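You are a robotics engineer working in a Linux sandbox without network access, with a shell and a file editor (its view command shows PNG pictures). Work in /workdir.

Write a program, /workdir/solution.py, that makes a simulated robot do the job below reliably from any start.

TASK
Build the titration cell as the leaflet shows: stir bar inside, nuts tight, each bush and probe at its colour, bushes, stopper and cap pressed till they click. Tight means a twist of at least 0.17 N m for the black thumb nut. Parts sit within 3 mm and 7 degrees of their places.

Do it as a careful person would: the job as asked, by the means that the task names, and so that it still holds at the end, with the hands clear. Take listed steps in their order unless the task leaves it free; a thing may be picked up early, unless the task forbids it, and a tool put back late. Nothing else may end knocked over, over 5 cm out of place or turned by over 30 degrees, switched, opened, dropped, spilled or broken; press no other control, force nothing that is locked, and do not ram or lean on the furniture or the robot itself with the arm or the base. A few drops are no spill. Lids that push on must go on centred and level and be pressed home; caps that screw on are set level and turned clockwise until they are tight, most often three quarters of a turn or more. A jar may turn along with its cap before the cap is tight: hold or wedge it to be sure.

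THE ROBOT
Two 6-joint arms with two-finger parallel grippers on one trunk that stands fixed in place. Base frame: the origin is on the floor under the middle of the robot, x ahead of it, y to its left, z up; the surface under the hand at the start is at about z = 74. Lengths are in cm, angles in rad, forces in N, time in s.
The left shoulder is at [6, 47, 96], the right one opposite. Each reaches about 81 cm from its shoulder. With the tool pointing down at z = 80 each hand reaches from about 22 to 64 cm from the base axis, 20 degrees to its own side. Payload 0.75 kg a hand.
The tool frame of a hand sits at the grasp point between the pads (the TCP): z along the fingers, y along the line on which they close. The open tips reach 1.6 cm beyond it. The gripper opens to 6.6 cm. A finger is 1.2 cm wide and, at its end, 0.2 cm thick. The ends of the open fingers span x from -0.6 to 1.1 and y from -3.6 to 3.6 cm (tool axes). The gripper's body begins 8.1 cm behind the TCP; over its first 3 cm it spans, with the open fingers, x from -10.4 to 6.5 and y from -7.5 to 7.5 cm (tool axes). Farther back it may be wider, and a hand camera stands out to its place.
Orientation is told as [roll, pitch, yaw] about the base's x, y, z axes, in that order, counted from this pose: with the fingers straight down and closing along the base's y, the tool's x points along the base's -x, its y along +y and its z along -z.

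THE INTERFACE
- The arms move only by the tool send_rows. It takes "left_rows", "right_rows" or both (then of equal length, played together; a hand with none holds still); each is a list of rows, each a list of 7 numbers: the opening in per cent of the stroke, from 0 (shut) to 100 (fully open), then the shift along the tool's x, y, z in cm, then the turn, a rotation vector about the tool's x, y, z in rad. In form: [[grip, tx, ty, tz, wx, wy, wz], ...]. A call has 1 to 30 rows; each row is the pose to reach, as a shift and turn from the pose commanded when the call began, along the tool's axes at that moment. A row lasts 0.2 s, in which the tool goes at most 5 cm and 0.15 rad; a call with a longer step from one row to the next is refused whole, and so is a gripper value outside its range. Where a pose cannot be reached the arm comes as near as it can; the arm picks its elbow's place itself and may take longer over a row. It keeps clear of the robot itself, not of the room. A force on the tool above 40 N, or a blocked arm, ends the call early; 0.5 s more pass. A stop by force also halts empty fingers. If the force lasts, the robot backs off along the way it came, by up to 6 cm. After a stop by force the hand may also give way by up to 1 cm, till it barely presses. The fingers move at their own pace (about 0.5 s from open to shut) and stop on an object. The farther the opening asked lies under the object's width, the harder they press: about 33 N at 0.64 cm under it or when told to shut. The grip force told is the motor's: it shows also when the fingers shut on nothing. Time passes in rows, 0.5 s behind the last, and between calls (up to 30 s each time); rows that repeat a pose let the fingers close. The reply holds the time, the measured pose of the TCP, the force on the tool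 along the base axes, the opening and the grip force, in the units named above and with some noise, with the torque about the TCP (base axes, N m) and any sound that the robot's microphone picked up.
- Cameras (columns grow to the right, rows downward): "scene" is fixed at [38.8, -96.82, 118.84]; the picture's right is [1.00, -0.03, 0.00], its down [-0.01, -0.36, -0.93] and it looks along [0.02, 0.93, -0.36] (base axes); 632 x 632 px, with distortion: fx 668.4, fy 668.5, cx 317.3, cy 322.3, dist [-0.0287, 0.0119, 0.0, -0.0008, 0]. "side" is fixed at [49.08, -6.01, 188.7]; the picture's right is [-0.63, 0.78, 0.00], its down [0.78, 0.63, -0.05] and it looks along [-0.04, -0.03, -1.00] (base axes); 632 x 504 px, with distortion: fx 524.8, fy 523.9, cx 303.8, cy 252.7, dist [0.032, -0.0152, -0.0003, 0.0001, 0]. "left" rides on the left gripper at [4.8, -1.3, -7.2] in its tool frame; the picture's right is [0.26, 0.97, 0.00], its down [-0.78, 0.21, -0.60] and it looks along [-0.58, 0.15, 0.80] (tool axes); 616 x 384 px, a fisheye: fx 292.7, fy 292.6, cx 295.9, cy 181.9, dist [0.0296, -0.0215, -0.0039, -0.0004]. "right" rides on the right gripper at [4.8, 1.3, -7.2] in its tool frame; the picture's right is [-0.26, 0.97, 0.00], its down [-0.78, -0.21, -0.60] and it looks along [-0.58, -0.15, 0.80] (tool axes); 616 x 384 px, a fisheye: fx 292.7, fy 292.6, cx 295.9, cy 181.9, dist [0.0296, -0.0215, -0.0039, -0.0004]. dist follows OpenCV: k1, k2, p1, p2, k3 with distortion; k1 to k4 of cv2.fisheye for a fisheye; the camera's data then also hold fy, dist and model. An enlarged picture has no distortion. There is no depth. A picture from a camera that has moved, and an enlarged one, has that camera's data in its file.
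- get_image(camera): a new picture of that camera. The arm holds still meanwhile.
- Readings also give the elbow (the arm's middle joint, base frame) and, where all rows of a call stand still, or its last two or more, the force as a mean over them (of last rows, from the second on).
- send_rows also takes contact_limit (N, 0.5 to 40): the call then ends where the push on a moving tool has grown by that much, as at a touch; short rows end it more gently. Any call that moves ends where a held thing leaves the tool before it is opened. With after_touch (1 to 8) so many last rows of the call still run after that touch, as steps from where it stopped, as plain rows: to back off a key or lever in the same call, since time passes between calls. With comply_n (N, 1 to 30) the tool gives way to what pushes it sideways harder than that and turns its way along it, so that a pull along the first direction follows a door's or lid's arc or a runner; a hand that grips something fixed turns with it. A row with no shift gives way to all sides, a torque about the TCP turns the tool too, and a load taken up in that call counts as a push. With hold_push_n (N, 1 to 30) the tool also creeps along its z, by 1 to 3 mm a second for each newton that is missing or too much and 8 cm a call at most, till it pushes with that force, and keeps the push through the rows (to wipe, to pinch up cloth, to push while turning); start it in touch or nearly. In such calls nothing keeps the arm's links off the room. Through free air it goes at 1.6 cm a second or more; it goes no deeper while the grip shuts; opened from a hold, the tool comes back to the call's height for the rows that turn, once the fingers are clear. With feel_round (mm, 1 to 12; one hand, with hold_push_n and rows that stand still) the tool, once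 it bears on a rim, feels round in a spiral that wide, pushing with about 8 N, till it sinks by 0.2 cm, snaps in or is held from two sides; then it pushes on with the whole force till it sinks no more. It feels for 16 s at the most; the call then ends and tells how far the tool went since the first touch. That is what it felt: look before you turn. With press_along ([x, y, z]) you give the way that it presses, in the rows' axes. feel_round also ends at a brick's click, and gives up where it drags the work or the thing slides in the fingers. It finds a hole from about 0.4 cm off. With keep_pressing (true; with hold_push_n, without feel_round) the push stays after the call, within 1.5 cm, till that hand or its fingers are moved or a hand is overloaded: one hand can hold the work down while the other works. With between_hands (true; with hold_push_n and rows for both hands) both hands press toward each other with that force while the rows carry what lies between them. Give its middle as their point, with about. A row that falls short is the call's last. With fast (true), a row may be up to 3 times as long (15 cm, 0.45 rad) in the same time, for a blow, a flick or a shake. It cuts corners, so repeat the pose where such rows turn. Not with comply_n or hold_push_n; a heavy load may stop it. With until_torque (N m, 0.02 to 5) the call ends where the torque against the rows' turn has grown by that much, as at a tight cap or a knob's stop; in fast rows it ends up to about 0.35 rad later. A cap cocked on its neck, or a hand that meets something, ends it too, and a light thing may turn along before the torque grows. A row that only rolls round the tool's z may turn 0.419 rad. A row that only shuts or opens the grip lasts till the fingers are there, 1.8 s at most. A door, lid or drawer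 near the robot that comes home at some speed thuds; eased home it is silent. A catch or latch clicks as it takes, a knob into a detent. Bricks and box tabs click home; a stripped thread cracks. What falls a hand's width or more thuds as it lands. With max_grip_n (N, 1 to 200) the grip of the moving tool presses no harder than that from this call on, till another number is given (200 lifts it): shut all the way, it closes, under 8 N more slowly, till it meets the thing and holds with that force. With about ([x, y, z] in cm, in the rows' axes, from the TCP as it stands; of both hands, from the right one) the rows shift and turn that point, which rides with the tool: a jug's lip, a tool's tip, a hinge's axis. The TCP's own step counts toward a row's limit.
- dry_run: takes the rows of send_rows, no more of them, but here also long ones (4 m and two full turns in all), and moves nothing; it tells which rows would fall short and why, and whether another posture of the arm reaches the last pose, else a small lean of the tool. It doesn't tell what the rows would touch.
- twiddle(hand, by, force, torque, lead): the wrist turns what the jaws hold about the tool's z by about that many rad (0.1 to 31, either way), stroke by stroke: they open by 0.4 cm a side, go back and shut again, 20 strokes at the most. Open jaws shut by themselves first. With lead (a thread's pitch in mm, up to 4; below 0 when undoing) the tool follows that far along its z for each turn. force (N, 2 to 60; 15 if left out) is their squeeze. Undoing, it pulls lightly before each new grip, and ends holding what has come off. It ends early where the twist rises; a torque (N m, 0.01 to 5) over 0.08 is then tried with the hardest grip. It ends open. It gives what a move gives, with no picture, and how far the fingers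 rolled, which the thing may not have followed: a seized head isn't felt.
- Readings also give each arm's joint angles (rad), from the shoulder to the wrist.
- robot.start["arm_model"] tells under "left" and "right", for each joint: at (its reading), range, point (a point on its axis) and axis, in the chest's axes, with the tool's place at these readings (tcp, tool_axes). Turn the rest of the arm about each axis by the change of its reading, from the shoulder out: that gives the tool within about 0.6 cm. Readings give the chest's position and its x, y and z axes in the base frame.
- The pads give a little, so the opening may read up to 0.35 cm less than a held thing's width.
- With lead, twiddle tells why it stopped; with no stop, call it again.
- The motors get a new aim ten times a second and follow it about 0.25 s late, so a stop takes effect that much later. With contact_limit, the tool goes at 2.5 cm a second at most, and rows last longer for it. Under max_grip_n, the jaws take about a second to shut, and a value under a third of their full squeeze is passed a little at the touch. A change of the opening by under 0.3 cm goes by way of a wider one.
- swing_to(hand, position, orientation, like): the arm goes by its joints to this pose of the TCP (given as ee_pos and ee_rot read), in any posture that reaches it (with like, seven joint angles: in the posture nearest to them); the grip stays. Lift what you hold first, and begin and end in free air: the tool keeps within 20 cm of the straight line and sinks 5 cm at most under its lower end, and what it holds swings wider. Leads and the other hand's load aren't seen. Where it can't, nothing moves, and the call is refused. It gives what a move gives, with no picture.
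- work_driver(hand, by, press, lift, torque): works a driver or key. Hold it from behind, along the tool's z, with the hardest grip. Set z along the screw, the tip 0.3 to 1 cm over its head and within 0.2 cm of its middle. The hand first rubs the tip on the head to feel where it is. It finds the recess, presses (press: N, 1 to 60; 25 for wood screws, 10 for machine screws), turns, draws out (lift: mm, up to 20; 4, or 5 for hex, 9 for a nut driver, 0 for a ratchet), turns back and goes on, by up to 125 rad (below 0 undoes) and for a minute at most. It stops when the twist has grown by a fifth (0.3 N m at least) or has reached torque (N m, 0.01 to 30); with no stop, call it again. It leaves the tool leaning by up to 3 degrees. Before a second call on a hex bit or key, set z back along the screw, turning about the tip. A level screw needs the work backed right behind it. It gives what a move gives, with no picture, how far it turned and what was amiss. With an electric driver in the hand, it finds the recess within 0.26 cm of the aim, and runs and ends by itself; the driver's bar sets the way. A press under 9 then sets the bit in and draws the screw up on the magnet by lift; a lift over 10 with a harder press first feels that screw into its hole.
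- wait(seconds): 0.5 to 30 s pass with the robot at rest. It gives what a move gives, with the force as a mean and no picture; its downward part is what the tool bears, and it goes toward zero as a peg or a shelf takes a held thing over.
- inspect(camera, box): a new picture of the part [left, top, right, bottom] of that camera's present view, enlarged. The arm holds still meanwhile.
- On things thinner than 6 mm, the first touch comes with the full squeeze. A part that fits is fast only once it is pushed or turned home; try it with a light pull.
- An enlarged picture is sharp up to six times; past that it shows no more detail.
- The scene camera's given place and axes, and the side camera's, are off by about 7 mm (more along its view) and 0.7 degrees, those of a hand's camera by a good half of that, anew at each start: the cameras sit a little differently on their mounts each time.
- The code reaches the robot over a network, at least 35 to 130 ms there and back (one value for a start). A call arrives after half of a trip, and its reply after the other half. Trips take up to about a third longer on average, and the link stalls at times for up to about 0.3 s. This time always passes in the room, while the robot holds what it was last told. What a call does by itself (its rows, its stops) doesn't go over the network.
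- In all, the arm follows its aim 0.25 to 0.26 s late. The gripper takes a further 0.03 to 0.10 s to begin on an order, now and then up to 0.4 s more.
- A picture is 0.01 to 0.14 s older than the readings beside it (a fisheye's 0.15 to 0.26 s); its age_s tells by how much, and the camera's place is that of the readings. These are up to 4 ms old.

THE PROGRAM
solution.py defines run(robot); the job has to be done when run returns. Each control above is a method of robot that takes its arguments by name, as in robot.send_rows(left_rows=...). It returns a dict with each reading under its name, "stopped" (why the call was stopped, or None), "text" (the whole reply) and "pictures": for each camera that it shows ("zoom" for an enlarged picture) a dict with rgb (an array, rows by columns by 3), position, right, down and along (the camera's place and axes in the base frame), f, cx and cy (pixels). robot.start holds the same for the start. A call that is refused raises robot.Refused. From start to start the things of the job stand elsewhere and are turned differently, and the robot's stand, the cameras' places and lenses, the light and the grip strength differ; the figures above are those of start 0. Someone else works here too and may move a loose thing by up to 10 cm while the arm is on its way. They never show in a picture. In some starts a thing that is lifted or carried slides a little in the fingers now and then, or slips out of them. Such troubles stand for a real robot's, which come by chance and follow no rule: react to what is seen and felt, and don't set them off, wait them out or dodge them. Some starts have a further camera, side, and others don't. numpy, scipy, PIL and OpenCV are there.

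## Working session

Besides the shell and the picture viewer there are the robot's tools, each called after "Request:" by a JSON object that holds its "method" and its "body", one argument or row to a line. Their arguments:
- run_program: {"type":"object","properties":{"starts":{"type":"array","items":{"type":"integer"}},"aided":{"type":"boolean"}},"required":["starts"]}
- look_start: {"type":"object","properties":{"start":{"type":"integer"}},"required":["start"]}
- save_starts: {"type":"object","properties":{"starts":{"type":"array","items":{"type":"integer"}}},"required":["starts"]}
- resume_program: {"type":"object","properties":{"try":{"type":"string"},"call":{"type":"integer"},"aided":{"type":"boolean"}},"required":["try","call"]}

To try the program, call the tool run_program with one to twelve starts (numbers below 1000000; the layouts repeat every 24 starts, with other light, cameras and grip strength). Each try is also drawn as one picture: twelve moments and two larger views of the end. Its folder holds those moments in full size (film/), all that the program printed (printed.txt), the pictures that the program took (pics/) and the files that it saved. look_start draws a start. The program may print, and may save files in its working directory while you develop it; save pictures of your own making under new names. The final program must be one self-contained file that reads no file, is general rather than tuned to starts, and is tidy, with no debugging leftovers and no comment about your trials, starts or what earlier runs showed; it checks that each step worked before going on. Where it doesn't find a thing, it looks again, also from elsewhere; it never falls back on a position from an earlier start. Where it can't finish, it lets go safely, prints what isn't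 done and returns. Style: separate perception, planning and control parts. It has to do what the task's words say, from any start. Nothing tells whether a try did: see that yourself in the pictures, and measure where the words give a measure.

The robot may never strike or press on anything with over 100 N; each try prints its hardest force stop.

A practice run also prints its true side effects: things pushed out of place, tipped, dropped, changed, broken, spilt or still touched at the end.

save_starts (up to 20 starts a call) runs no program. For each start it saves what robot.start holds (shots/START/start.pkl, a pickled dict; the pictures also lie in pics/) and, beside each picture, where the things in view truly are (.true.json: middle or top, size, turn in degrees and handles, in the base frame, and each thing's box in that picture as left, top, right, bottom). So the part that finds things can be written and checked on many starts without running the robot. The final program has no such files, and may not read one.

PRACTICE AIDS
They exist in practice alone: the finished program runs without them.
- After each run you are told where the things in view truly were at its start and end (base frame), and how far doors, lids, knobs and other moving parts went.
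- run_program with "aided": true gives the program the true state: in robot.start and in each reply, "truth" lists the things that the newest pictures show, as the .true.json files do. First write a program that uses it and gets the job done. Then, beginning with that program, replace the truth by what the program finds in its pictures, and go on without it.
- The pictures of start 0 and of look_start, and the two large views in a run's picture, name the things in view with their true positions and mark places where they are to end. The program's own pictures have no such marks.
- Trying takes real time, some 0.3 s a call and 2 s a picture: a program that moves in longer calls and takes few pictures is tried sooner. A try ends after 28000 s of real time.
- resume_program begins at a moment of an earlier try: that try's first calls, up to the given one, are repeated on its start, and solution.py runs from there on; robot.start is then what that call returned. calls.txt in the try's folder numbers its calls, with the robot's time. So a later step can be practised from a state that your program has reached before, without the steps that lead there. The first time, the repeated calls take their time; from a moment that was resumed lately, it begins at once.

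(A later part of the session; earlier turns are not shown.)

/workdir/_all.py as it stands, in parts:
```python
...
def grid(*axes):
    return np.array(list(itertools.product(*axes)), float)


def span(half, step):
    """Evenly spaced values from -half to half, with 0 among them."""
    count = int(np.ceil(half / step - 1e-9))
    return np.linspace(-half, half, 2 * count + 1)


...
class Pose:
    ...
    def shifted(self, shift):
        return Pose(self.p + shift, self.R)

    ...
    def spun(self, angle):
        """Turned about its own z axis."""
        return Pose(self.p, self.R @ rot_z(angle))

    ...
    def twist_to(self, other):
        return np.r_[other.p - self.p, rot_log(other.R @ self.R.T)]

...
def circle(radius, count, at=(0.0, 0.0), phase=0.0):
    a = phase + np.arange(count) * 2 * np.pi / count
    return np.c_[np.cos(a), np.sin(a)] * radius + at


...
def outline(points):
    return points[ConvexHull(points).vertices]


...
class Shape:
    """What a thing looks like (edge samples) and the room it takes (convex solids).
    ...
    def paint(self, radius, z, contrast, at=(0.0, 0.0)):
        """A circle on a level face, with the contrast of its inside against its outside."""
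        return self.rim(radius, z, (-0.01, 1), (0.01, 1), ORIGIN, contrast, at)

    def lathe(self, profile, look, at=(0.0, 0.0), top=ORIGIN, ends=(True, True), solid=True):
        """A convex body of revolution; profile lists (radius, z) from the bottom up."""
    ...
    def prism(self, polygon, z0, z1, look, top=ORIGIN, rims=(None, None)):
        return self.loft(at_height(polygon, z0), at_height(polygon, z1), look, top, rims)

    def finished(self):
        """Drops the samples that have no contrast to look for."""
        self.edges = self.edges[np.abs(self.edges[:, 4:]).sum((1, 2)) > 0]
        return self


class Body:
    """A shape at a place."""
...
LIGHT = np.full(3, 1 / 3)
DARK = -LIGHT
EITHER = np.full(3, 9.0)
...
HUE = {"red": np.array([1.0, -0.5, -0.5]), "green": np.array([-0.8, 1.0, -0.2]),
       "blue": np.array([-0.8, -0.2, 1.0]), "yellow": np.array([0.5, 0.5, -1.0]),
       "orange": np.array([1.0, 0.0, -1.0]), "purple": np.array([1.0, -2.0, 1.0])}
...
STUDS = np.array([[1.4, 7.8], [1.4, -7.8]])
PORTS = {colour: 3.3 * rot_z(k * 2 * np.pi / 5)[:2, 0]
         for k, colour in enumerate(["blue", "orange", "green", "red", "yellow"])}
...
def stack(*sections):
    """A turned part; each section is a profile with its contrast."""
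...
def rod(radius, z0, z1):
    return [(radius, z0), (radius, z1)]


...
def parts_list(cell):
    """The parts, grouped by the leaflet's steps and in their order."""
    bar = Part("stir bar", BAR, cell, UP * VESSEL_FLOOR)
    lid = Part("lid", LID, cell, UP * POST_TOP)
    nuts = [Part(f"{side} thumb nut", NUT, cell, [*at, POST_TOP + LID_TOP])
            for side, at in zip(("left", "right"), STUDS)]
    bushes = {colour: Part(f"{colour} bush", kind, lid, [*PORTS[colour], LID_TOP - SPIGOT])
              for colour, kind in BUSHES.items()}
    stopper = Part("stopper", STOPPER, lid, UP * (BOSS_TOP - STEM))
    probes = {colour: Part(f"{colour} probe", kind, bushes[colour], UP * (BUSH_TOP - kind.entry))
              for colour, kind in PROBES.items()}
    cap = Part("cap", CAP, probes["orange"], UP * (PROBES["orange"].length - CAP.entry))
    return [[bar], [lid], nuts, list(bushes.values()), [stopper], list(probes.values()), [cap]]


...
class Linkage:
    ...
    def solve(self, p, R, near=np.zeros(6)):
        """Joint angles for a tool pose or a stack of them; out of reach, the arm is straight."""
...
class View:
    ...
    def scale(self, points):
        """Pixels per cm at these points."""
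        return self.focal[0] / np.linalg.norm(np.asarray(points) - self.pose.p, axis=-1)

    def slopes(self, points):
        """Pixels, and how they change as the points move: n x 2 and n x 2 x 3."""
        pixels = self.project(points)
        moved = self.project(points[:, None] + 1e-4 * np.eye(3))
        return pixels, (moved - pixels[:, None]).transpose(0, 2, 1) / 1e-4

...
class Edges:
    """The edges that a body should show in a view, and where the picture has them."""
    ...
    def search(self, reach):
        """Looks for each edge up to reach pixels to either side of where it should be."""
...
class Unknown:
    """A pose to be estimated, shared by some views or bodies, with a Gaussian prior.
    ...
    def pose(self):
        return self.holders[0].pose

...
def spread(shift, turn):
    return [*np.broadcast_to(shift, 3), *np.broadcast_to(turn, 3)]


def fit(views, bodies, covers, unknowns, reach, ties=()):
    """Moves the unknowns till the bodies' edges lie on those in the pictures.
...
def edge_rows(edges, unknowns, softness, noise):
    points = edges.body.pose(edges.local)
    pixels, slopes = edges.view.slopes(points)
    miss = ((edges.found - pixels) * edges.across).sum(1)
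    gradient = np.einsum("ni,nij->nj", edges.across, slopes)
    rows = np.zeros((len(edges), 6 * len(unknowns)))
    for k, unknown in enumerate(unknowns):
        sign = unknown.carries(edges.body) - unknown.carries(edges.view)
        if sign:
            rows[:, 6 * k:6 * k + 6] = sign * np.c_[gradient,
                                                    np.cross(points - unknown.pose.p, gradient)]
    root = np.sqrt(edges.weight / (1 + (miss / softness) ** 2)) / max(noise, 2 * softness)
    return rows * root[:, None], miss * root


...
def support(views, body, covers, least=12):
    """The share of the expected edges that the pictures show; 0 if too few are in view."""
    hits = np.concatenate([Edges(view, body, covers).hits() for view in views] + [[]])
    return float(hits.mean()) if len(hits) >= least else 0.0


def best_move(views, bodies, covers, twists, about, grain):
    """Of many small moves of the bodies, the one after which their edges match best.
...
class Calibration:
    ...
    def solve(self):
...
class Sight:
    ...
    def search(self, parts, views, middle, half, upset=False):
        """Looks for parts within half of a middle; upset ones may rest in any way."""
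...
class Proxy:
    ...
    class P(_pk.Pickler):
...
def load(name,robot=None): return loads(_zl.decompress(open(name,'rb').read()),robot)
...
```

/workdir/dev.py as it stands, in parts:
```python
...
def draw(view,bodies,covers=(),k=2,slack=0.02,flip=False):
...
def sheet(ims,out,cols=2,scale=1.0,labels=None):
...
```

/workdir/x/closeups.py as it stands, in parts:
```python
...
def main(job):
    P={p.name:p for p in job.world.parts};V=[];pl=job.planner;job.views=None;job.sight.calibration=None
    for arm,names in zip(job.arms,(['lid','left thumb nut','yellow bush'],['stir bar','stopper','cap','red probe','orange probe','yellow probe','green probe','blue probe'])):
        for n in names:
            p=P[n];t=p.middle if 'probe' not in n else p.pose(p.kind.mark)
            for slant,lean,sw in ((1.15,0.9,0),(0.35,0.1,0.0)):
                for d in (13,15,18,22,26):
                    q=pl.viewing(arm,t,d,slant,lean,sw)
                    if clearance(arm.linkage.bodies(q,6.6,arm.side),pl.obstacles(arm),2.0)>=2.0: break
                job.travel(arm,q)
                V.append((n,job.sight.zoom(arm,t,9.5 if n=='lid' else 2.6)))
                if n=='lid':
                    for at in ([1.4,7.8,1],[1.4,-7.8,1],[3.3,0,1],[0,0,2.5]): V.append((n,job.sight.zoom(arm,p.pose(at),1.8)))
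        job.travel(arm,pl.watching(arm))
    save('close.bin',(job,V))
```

View /workdir/v/a.png

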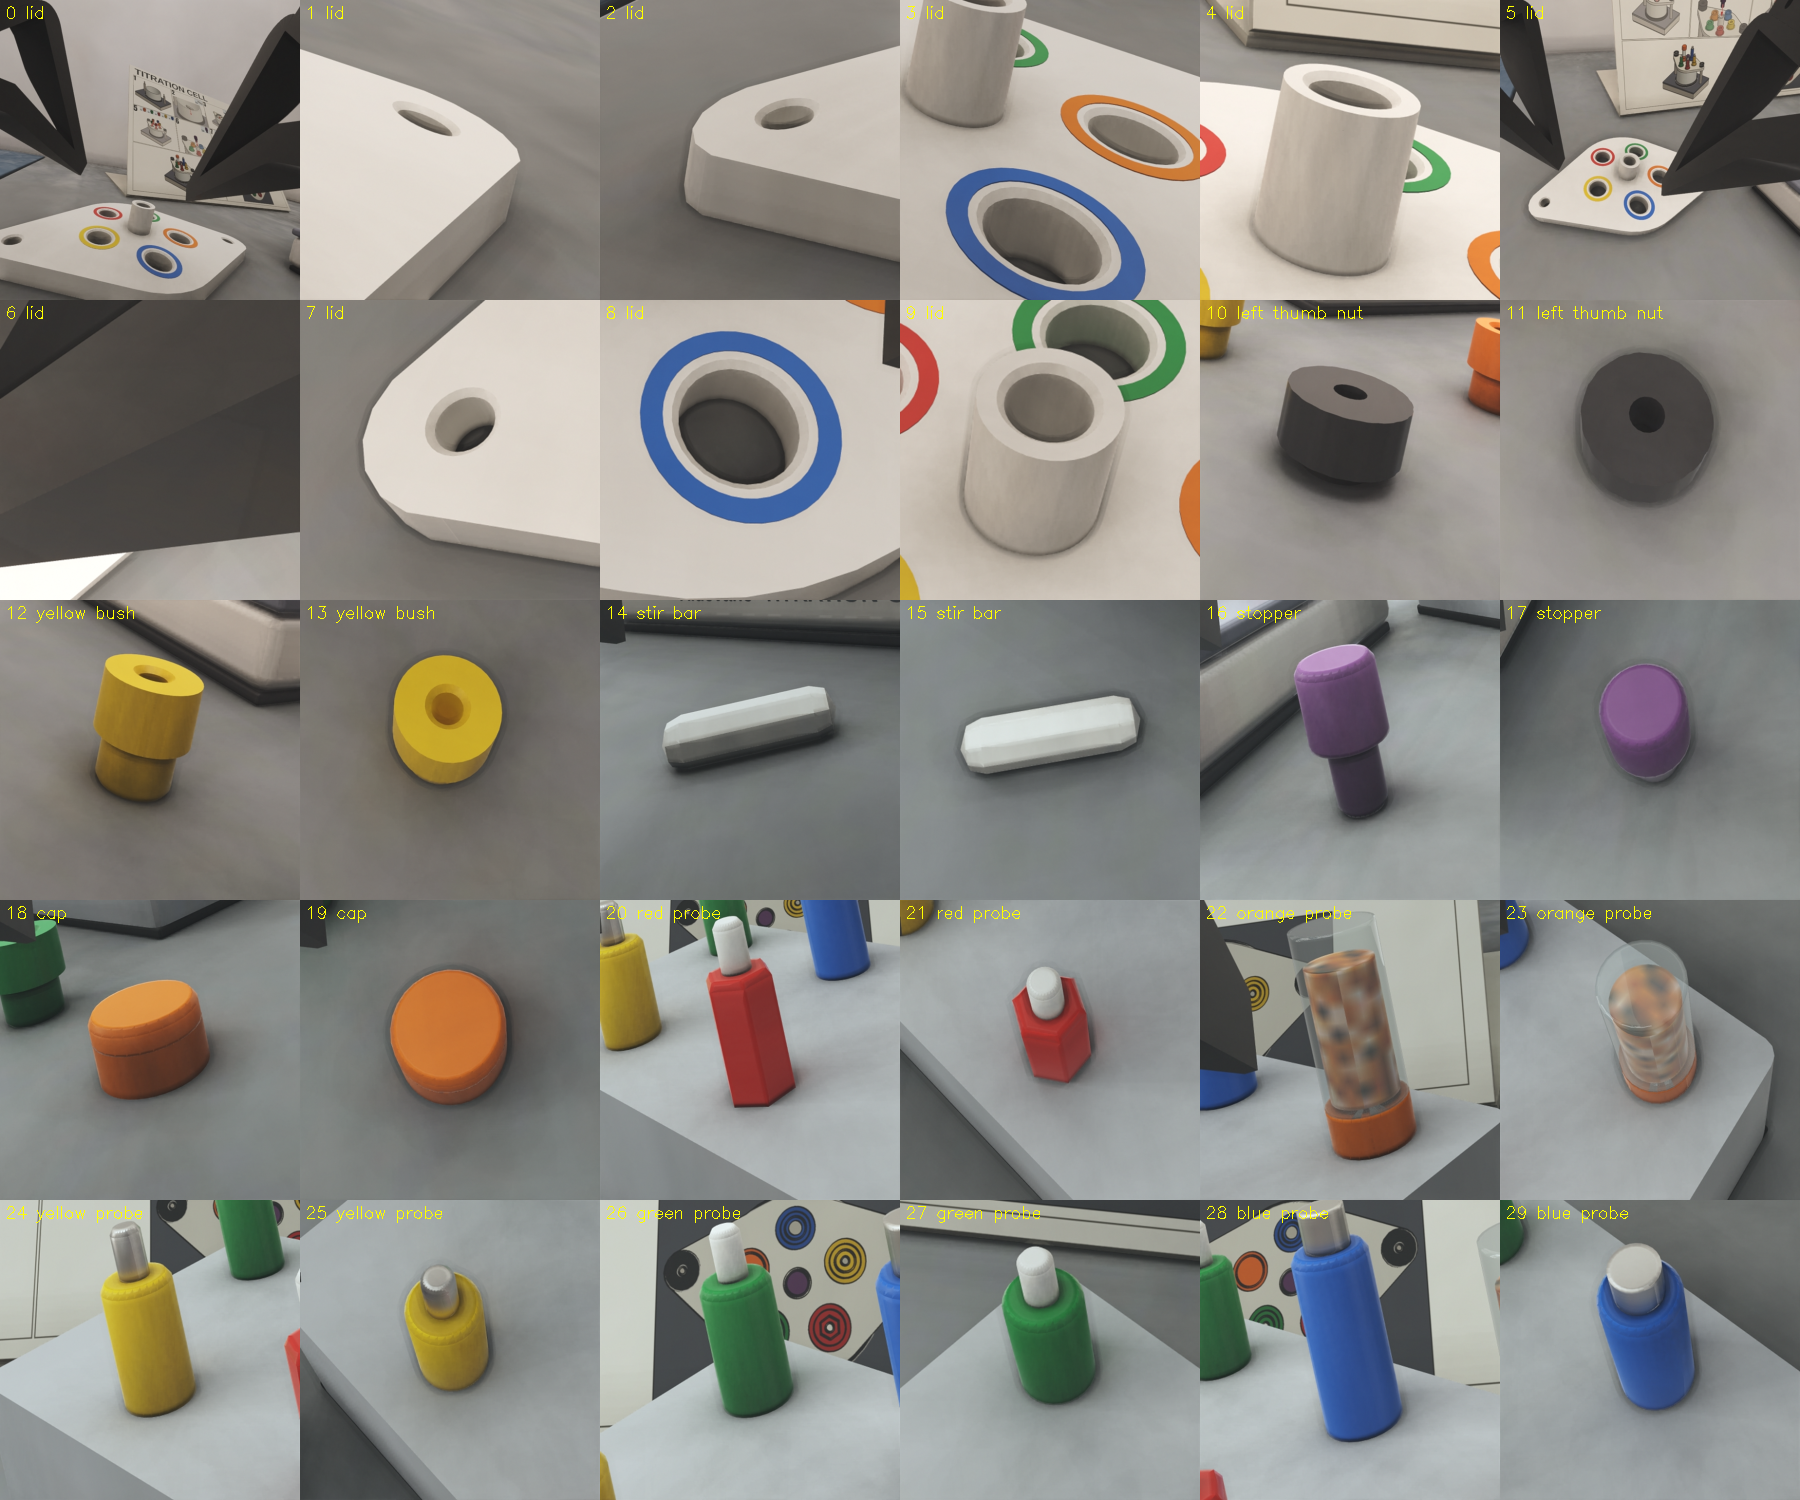

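```bash
cd /workdir; export OMP_NUM_THREADS=1; cat > bundle.py <<'E'
from dev import *
def bundle(make,par,groups,covers=(),sig=0.1,rounds=4,reach=0.15):
    """groups: list of (body, body spread, views, view spread); all bodies share make(**par)"""
    keys=list(par);x=np.array([par[k] for k in keys],float);x0=x.copy();sig=np.broadcast_to(sig,len(x))
    U=[[Unknown(b,bs)]+[Unknown(v,vs) for v in V] for b,bs,V,vs in groups]
    for it in range(rounds):
        sh=make(**dict(zip(keys,x)));ds=[]
        for k in range(len(x)):
            y=x.copy();y[k]+=1e-6;ds.append((make(**dict(zip(keys,y))).edges[:,0]-sh.edges[:,0])/1e-6)
        ds=np.array(ds);n=len(x);N=np.diag(1/sig**2);g=(x0-x)/sig**2
        for (b,bs,V,vs),u in zip(groups,U):
            b.shape=sh;fit(V,[b],covers,u,0.3 if it==0 else 0.1);m=6*len(u);A=[];r=[]
            for v in V:
                e=Edges(v,b,covers,2000)
                if not len(e): continue
                sc=v.scale(b.middle);e.search(max(2.5,reach*sc/(1+it)));noise=0.7+0.008*sc
                rows,miss=edge_rows(e,u,noise,noise);pix,sl=v.slopes(b.pose(e.local))
                raw=((e.found-pix)*e.across).sum(1);root=np.sqrt(e.weight/(1+(raw/noise)**2))/(2*noise)
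                gr=np.einsum('ni,nij->nj',e.across,sl)@b.pose.R
                A.append(np.c_[np.einsum('nj,knj->nk',gr,ds[:,e.index])*root[:,None],rows]);r.append(miss)
            for k,w in enumerate(u):
                R=np.zeros((6,n+m));R[:,n+6*k:n+6*k+6]=w.root;A.append(R);r.append(w.root@w.pose.twist_to(w.prior))
            A=np.vstack(A);r=np.concatenate(r);H=A.T@A;h=A.T@r;K=np.linalg.solve(H[n:,n:],H[n:,:n])
            N+=H[:n,:n]-H[:n,n:]@K;g+=h[:n]-K.T@h[n:]
        x=x+np.linalg.solve(N,g)
    sd=np.sqrt(np.diag(np.linalg.inv(N)))
    print('  ',' '.join(f'{k}={v:.3f}±{s:.3f}' for k,v,s in zip(keys,x,sd)),'support',[round(support(V,b,covers),2) for b,_,V,_ in groups])
E
cat > t14.py <<'E'
from bundle import *
j,V=load('runs/011_start2/close.bin');P={p.name:p for p in j.world.parts};ims=[]
def go(n,make,par,yaw=1e-4,tilt=1e-4,**kw):
    vs=[v for m,v in V if m==n and v];b=Body(n,None,P[n].pose);b.shape=make(**par);print(n)
    for v in vs:
        t,_=best_move([v],[b],j.world.bodies,grid(span(0.5,0.05),span(0.5,0.05),[0],[0],[0],[0]),b.pose.p,0.05);v.pose=v.pose.shifted(-t[:3])
    bundle(make,par,[(b,spread((0.5,0.5,0.01),(tilt,tilt,yaw)),vs,spread(0.08,0.002))],j.world.bodies,**kw)
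    ims.extend(draw(v,[b],j.world.bodies,k=1,flip=True)[::,60:556] for v in (vs[:1] if n!='lid' else [vs[2],vs[3]]))
H=HUE
def bush(r0,z0,r1,z1,rh): return stack((rod(r0,0,z0),H['yellow']),(rod(r1,z0,z1),H['yellow'])).paint(rh,z1,DARK)
go('yellow bush',bush,dict(r0=.76,z0=1,r1=.975,z1=2.2,rh=.33))
go('left thumb nut',lambda r0,z0,r1,z1,rh: stack((rod(r0,0,z0),DARK),(rod(r1,z0,z1),DARK)).paint(rh,z1,DARK),dict(r0=.72,z0=.3,r1=1.25,z1=1.5,rh=.3))
go('stopper',lambda r0,z0,r1,z1,c,c0: stack(([(r0-c0,0),(r0,c0),(r0,z0)],H['purple']),([(r1-c,z0),(r1,z0+c),(r1,z1-c),(r1-c,z1)],H['purple'])),dict(r0=.5,z0=1.2,r1=.8,z1=3,c=.1,c0=.08))
go('cap',lambda r,z,c: stack(([(r,0),(r,z-c),(r-c,z)],H['orange'])),dict(r=1.1,z=1.3,c=.08))
go('stir bar',lambda r,l,c,d: stack(([(r-d,1.7-l),(r,1.7-l+c),(r,1.7+l-c),(r-d,1.7+l)],LIGHT)),dict(r=.47,l=1.7,c=.2,d=.15),yaw=0.1)
def probe(col,s):
    return lambda r,z,c,rp,zp,cp: stack(([(r-c,s),(r,s+c),(r,s+z-c),(r-c,s+z)],H[col]),([(rp,s+z),(rp,s+zp-cp),(rp-cp,s+zp)],EITHER))
for col,r,z,rp in(('yellow',.7,2.4,.3),('green',.7,2.4,.3),('blue',.75,3.2,.45)): go(col+' probe',probe(col,6.2),dict(r=r,z=z,c=.1,rp=rp,zp=z+1,cp=.08),tilt=0.02)
P['red probe'].pose=P['red probe'].pose.spun(np.radians(-122))
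def red(r,z,rp,zp):
    s=Shape(0.15).prism(circle(r,6),5.8,5.8+z,H['red']);return s.lathe([(rp,5.8+z),(rp,5.8+zp-.08),(rp-.08,5.8+zp)],EITHER,ends=(False,True)).finished()
go('red probe',red,dict(r=.75,z=2.3,rp=.3,zp=3.4),yaw=0.5,tilt=0.02)
def tube(r0,z0,r1,z1,z2,r3,z3):
    s=stack((rod(r0,3.2,3.2+z0),H['orange']));s.lathe(rod(r1,3.2+z1,3.2+z2),H['orange'],ends=(False,True),solid=False);s.lathe(rod(r3,3.2+z0,3.2+z3),EITHER,ends=(False,True),solid=False);return s.finished()
go('orange probe',tube,dict(r0=.8,z0=.8,r1=.62,z1=1.0,z2=3.5,r3=.8,z3=4.2),tilt=0.02)
def lid(rs,rs2,rp,rp2,rb,rb2,ro,ri,B):
    s=Shape(0.1);s.prism(outline(np.vstack([circle(5.4,72),*(circle(1.3,24,at) for at in STUDS)])),0,1,LIGHT,top=LIGHT)
    for at in STUDS: s.paint(rs,.9,DARK,at)
    for c,at in PORTS.items(): s.paint(ro,1,H[c],at).paint(ri,1,-H[c],at).paint(rp,.9,DARK,at)
    s.lathe(rod(B,1,3),EITHER,top=LIGHT,ends=(False,True)).paint(rb,2.9,DARK);return s.finished()
go('lid',lid,dict(rs=.37,rs2=0,rp=.8,rp2=0,rb=.52,rb2=0,ro=1.32,ri=1.02,B=.9),yaw=0.05)
sheet(ims,'v/a.png',4,0.8)
E
python3 t14.py
```

```text
yellow bush
   r0=0.766±0.011 z0=0.961±0.017 r1=0.993±0.006 z1=2.181±0.018 rh=0.345±0.012 support [0.83]
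left thumb nut
   r0=0.723±0.069 z0=0.306±0.046 r1=1.253±0.009 z1=1.501±0.039 rh=0.340±0.006 support [0.82]
stopper
   r0=0.518±0.010 z0=1.240±0.046 r1=0.812±0.006 z1=2.992±0.040 c=0.116±0.008 c0=0.050±0.063 support [0.83]
cap
   r=1.104±0.008 z=1.316±0.013 c=0.093±0.007 support [0.87]
stir bar
   r=0.446±0.004 l=1.674±0.014 c=0.220±0.092 d=0.181±0.059 support [0.92]
yellow probe
   r=0.695±0.005 z=2.353±0.031 c=0.080±0.013 rp=0.299±0.005 zp=3.366±0.034 cp=0.073±0.008 support [0.89]
green probe
   r=0.694±0.005 z=2.448±0.033 c=0.137±0.012 rp=0.299±0.006 zp=3.431±0.035 cp=0.072±0.010 support [0.98]
blue probe
   r=0.745±0.005 z=3.259±0.036 c=0.108±0.015 rp=0.447±0.006 zp=4.188±0.036 cp=0.025±0.010 support [0.85]
red probe
   r=0.701±0.007 z=2.291±0.063 rp=0.303±0.005 zp=3.366±0.058 support [0.96]
orange probe
   r0=0.801±0.007 z0=0.787±0.059 r1=0.658±0.005 z1=1.000±0.100 z2=3.504±0.049 r3=0.798±0.006 z3=4.211±0.047 support [0.89]
lid
   rs=0.370±0.100 rs2=0.000±0.100 rp=0.800±0.100 rp2=0.000±0.100 rb=0.520±0.100 rb2=0.000±0.100 ro=1.315±0.002 ri=1.018±0.002 B=0.901±0.002 support [0.99]
```

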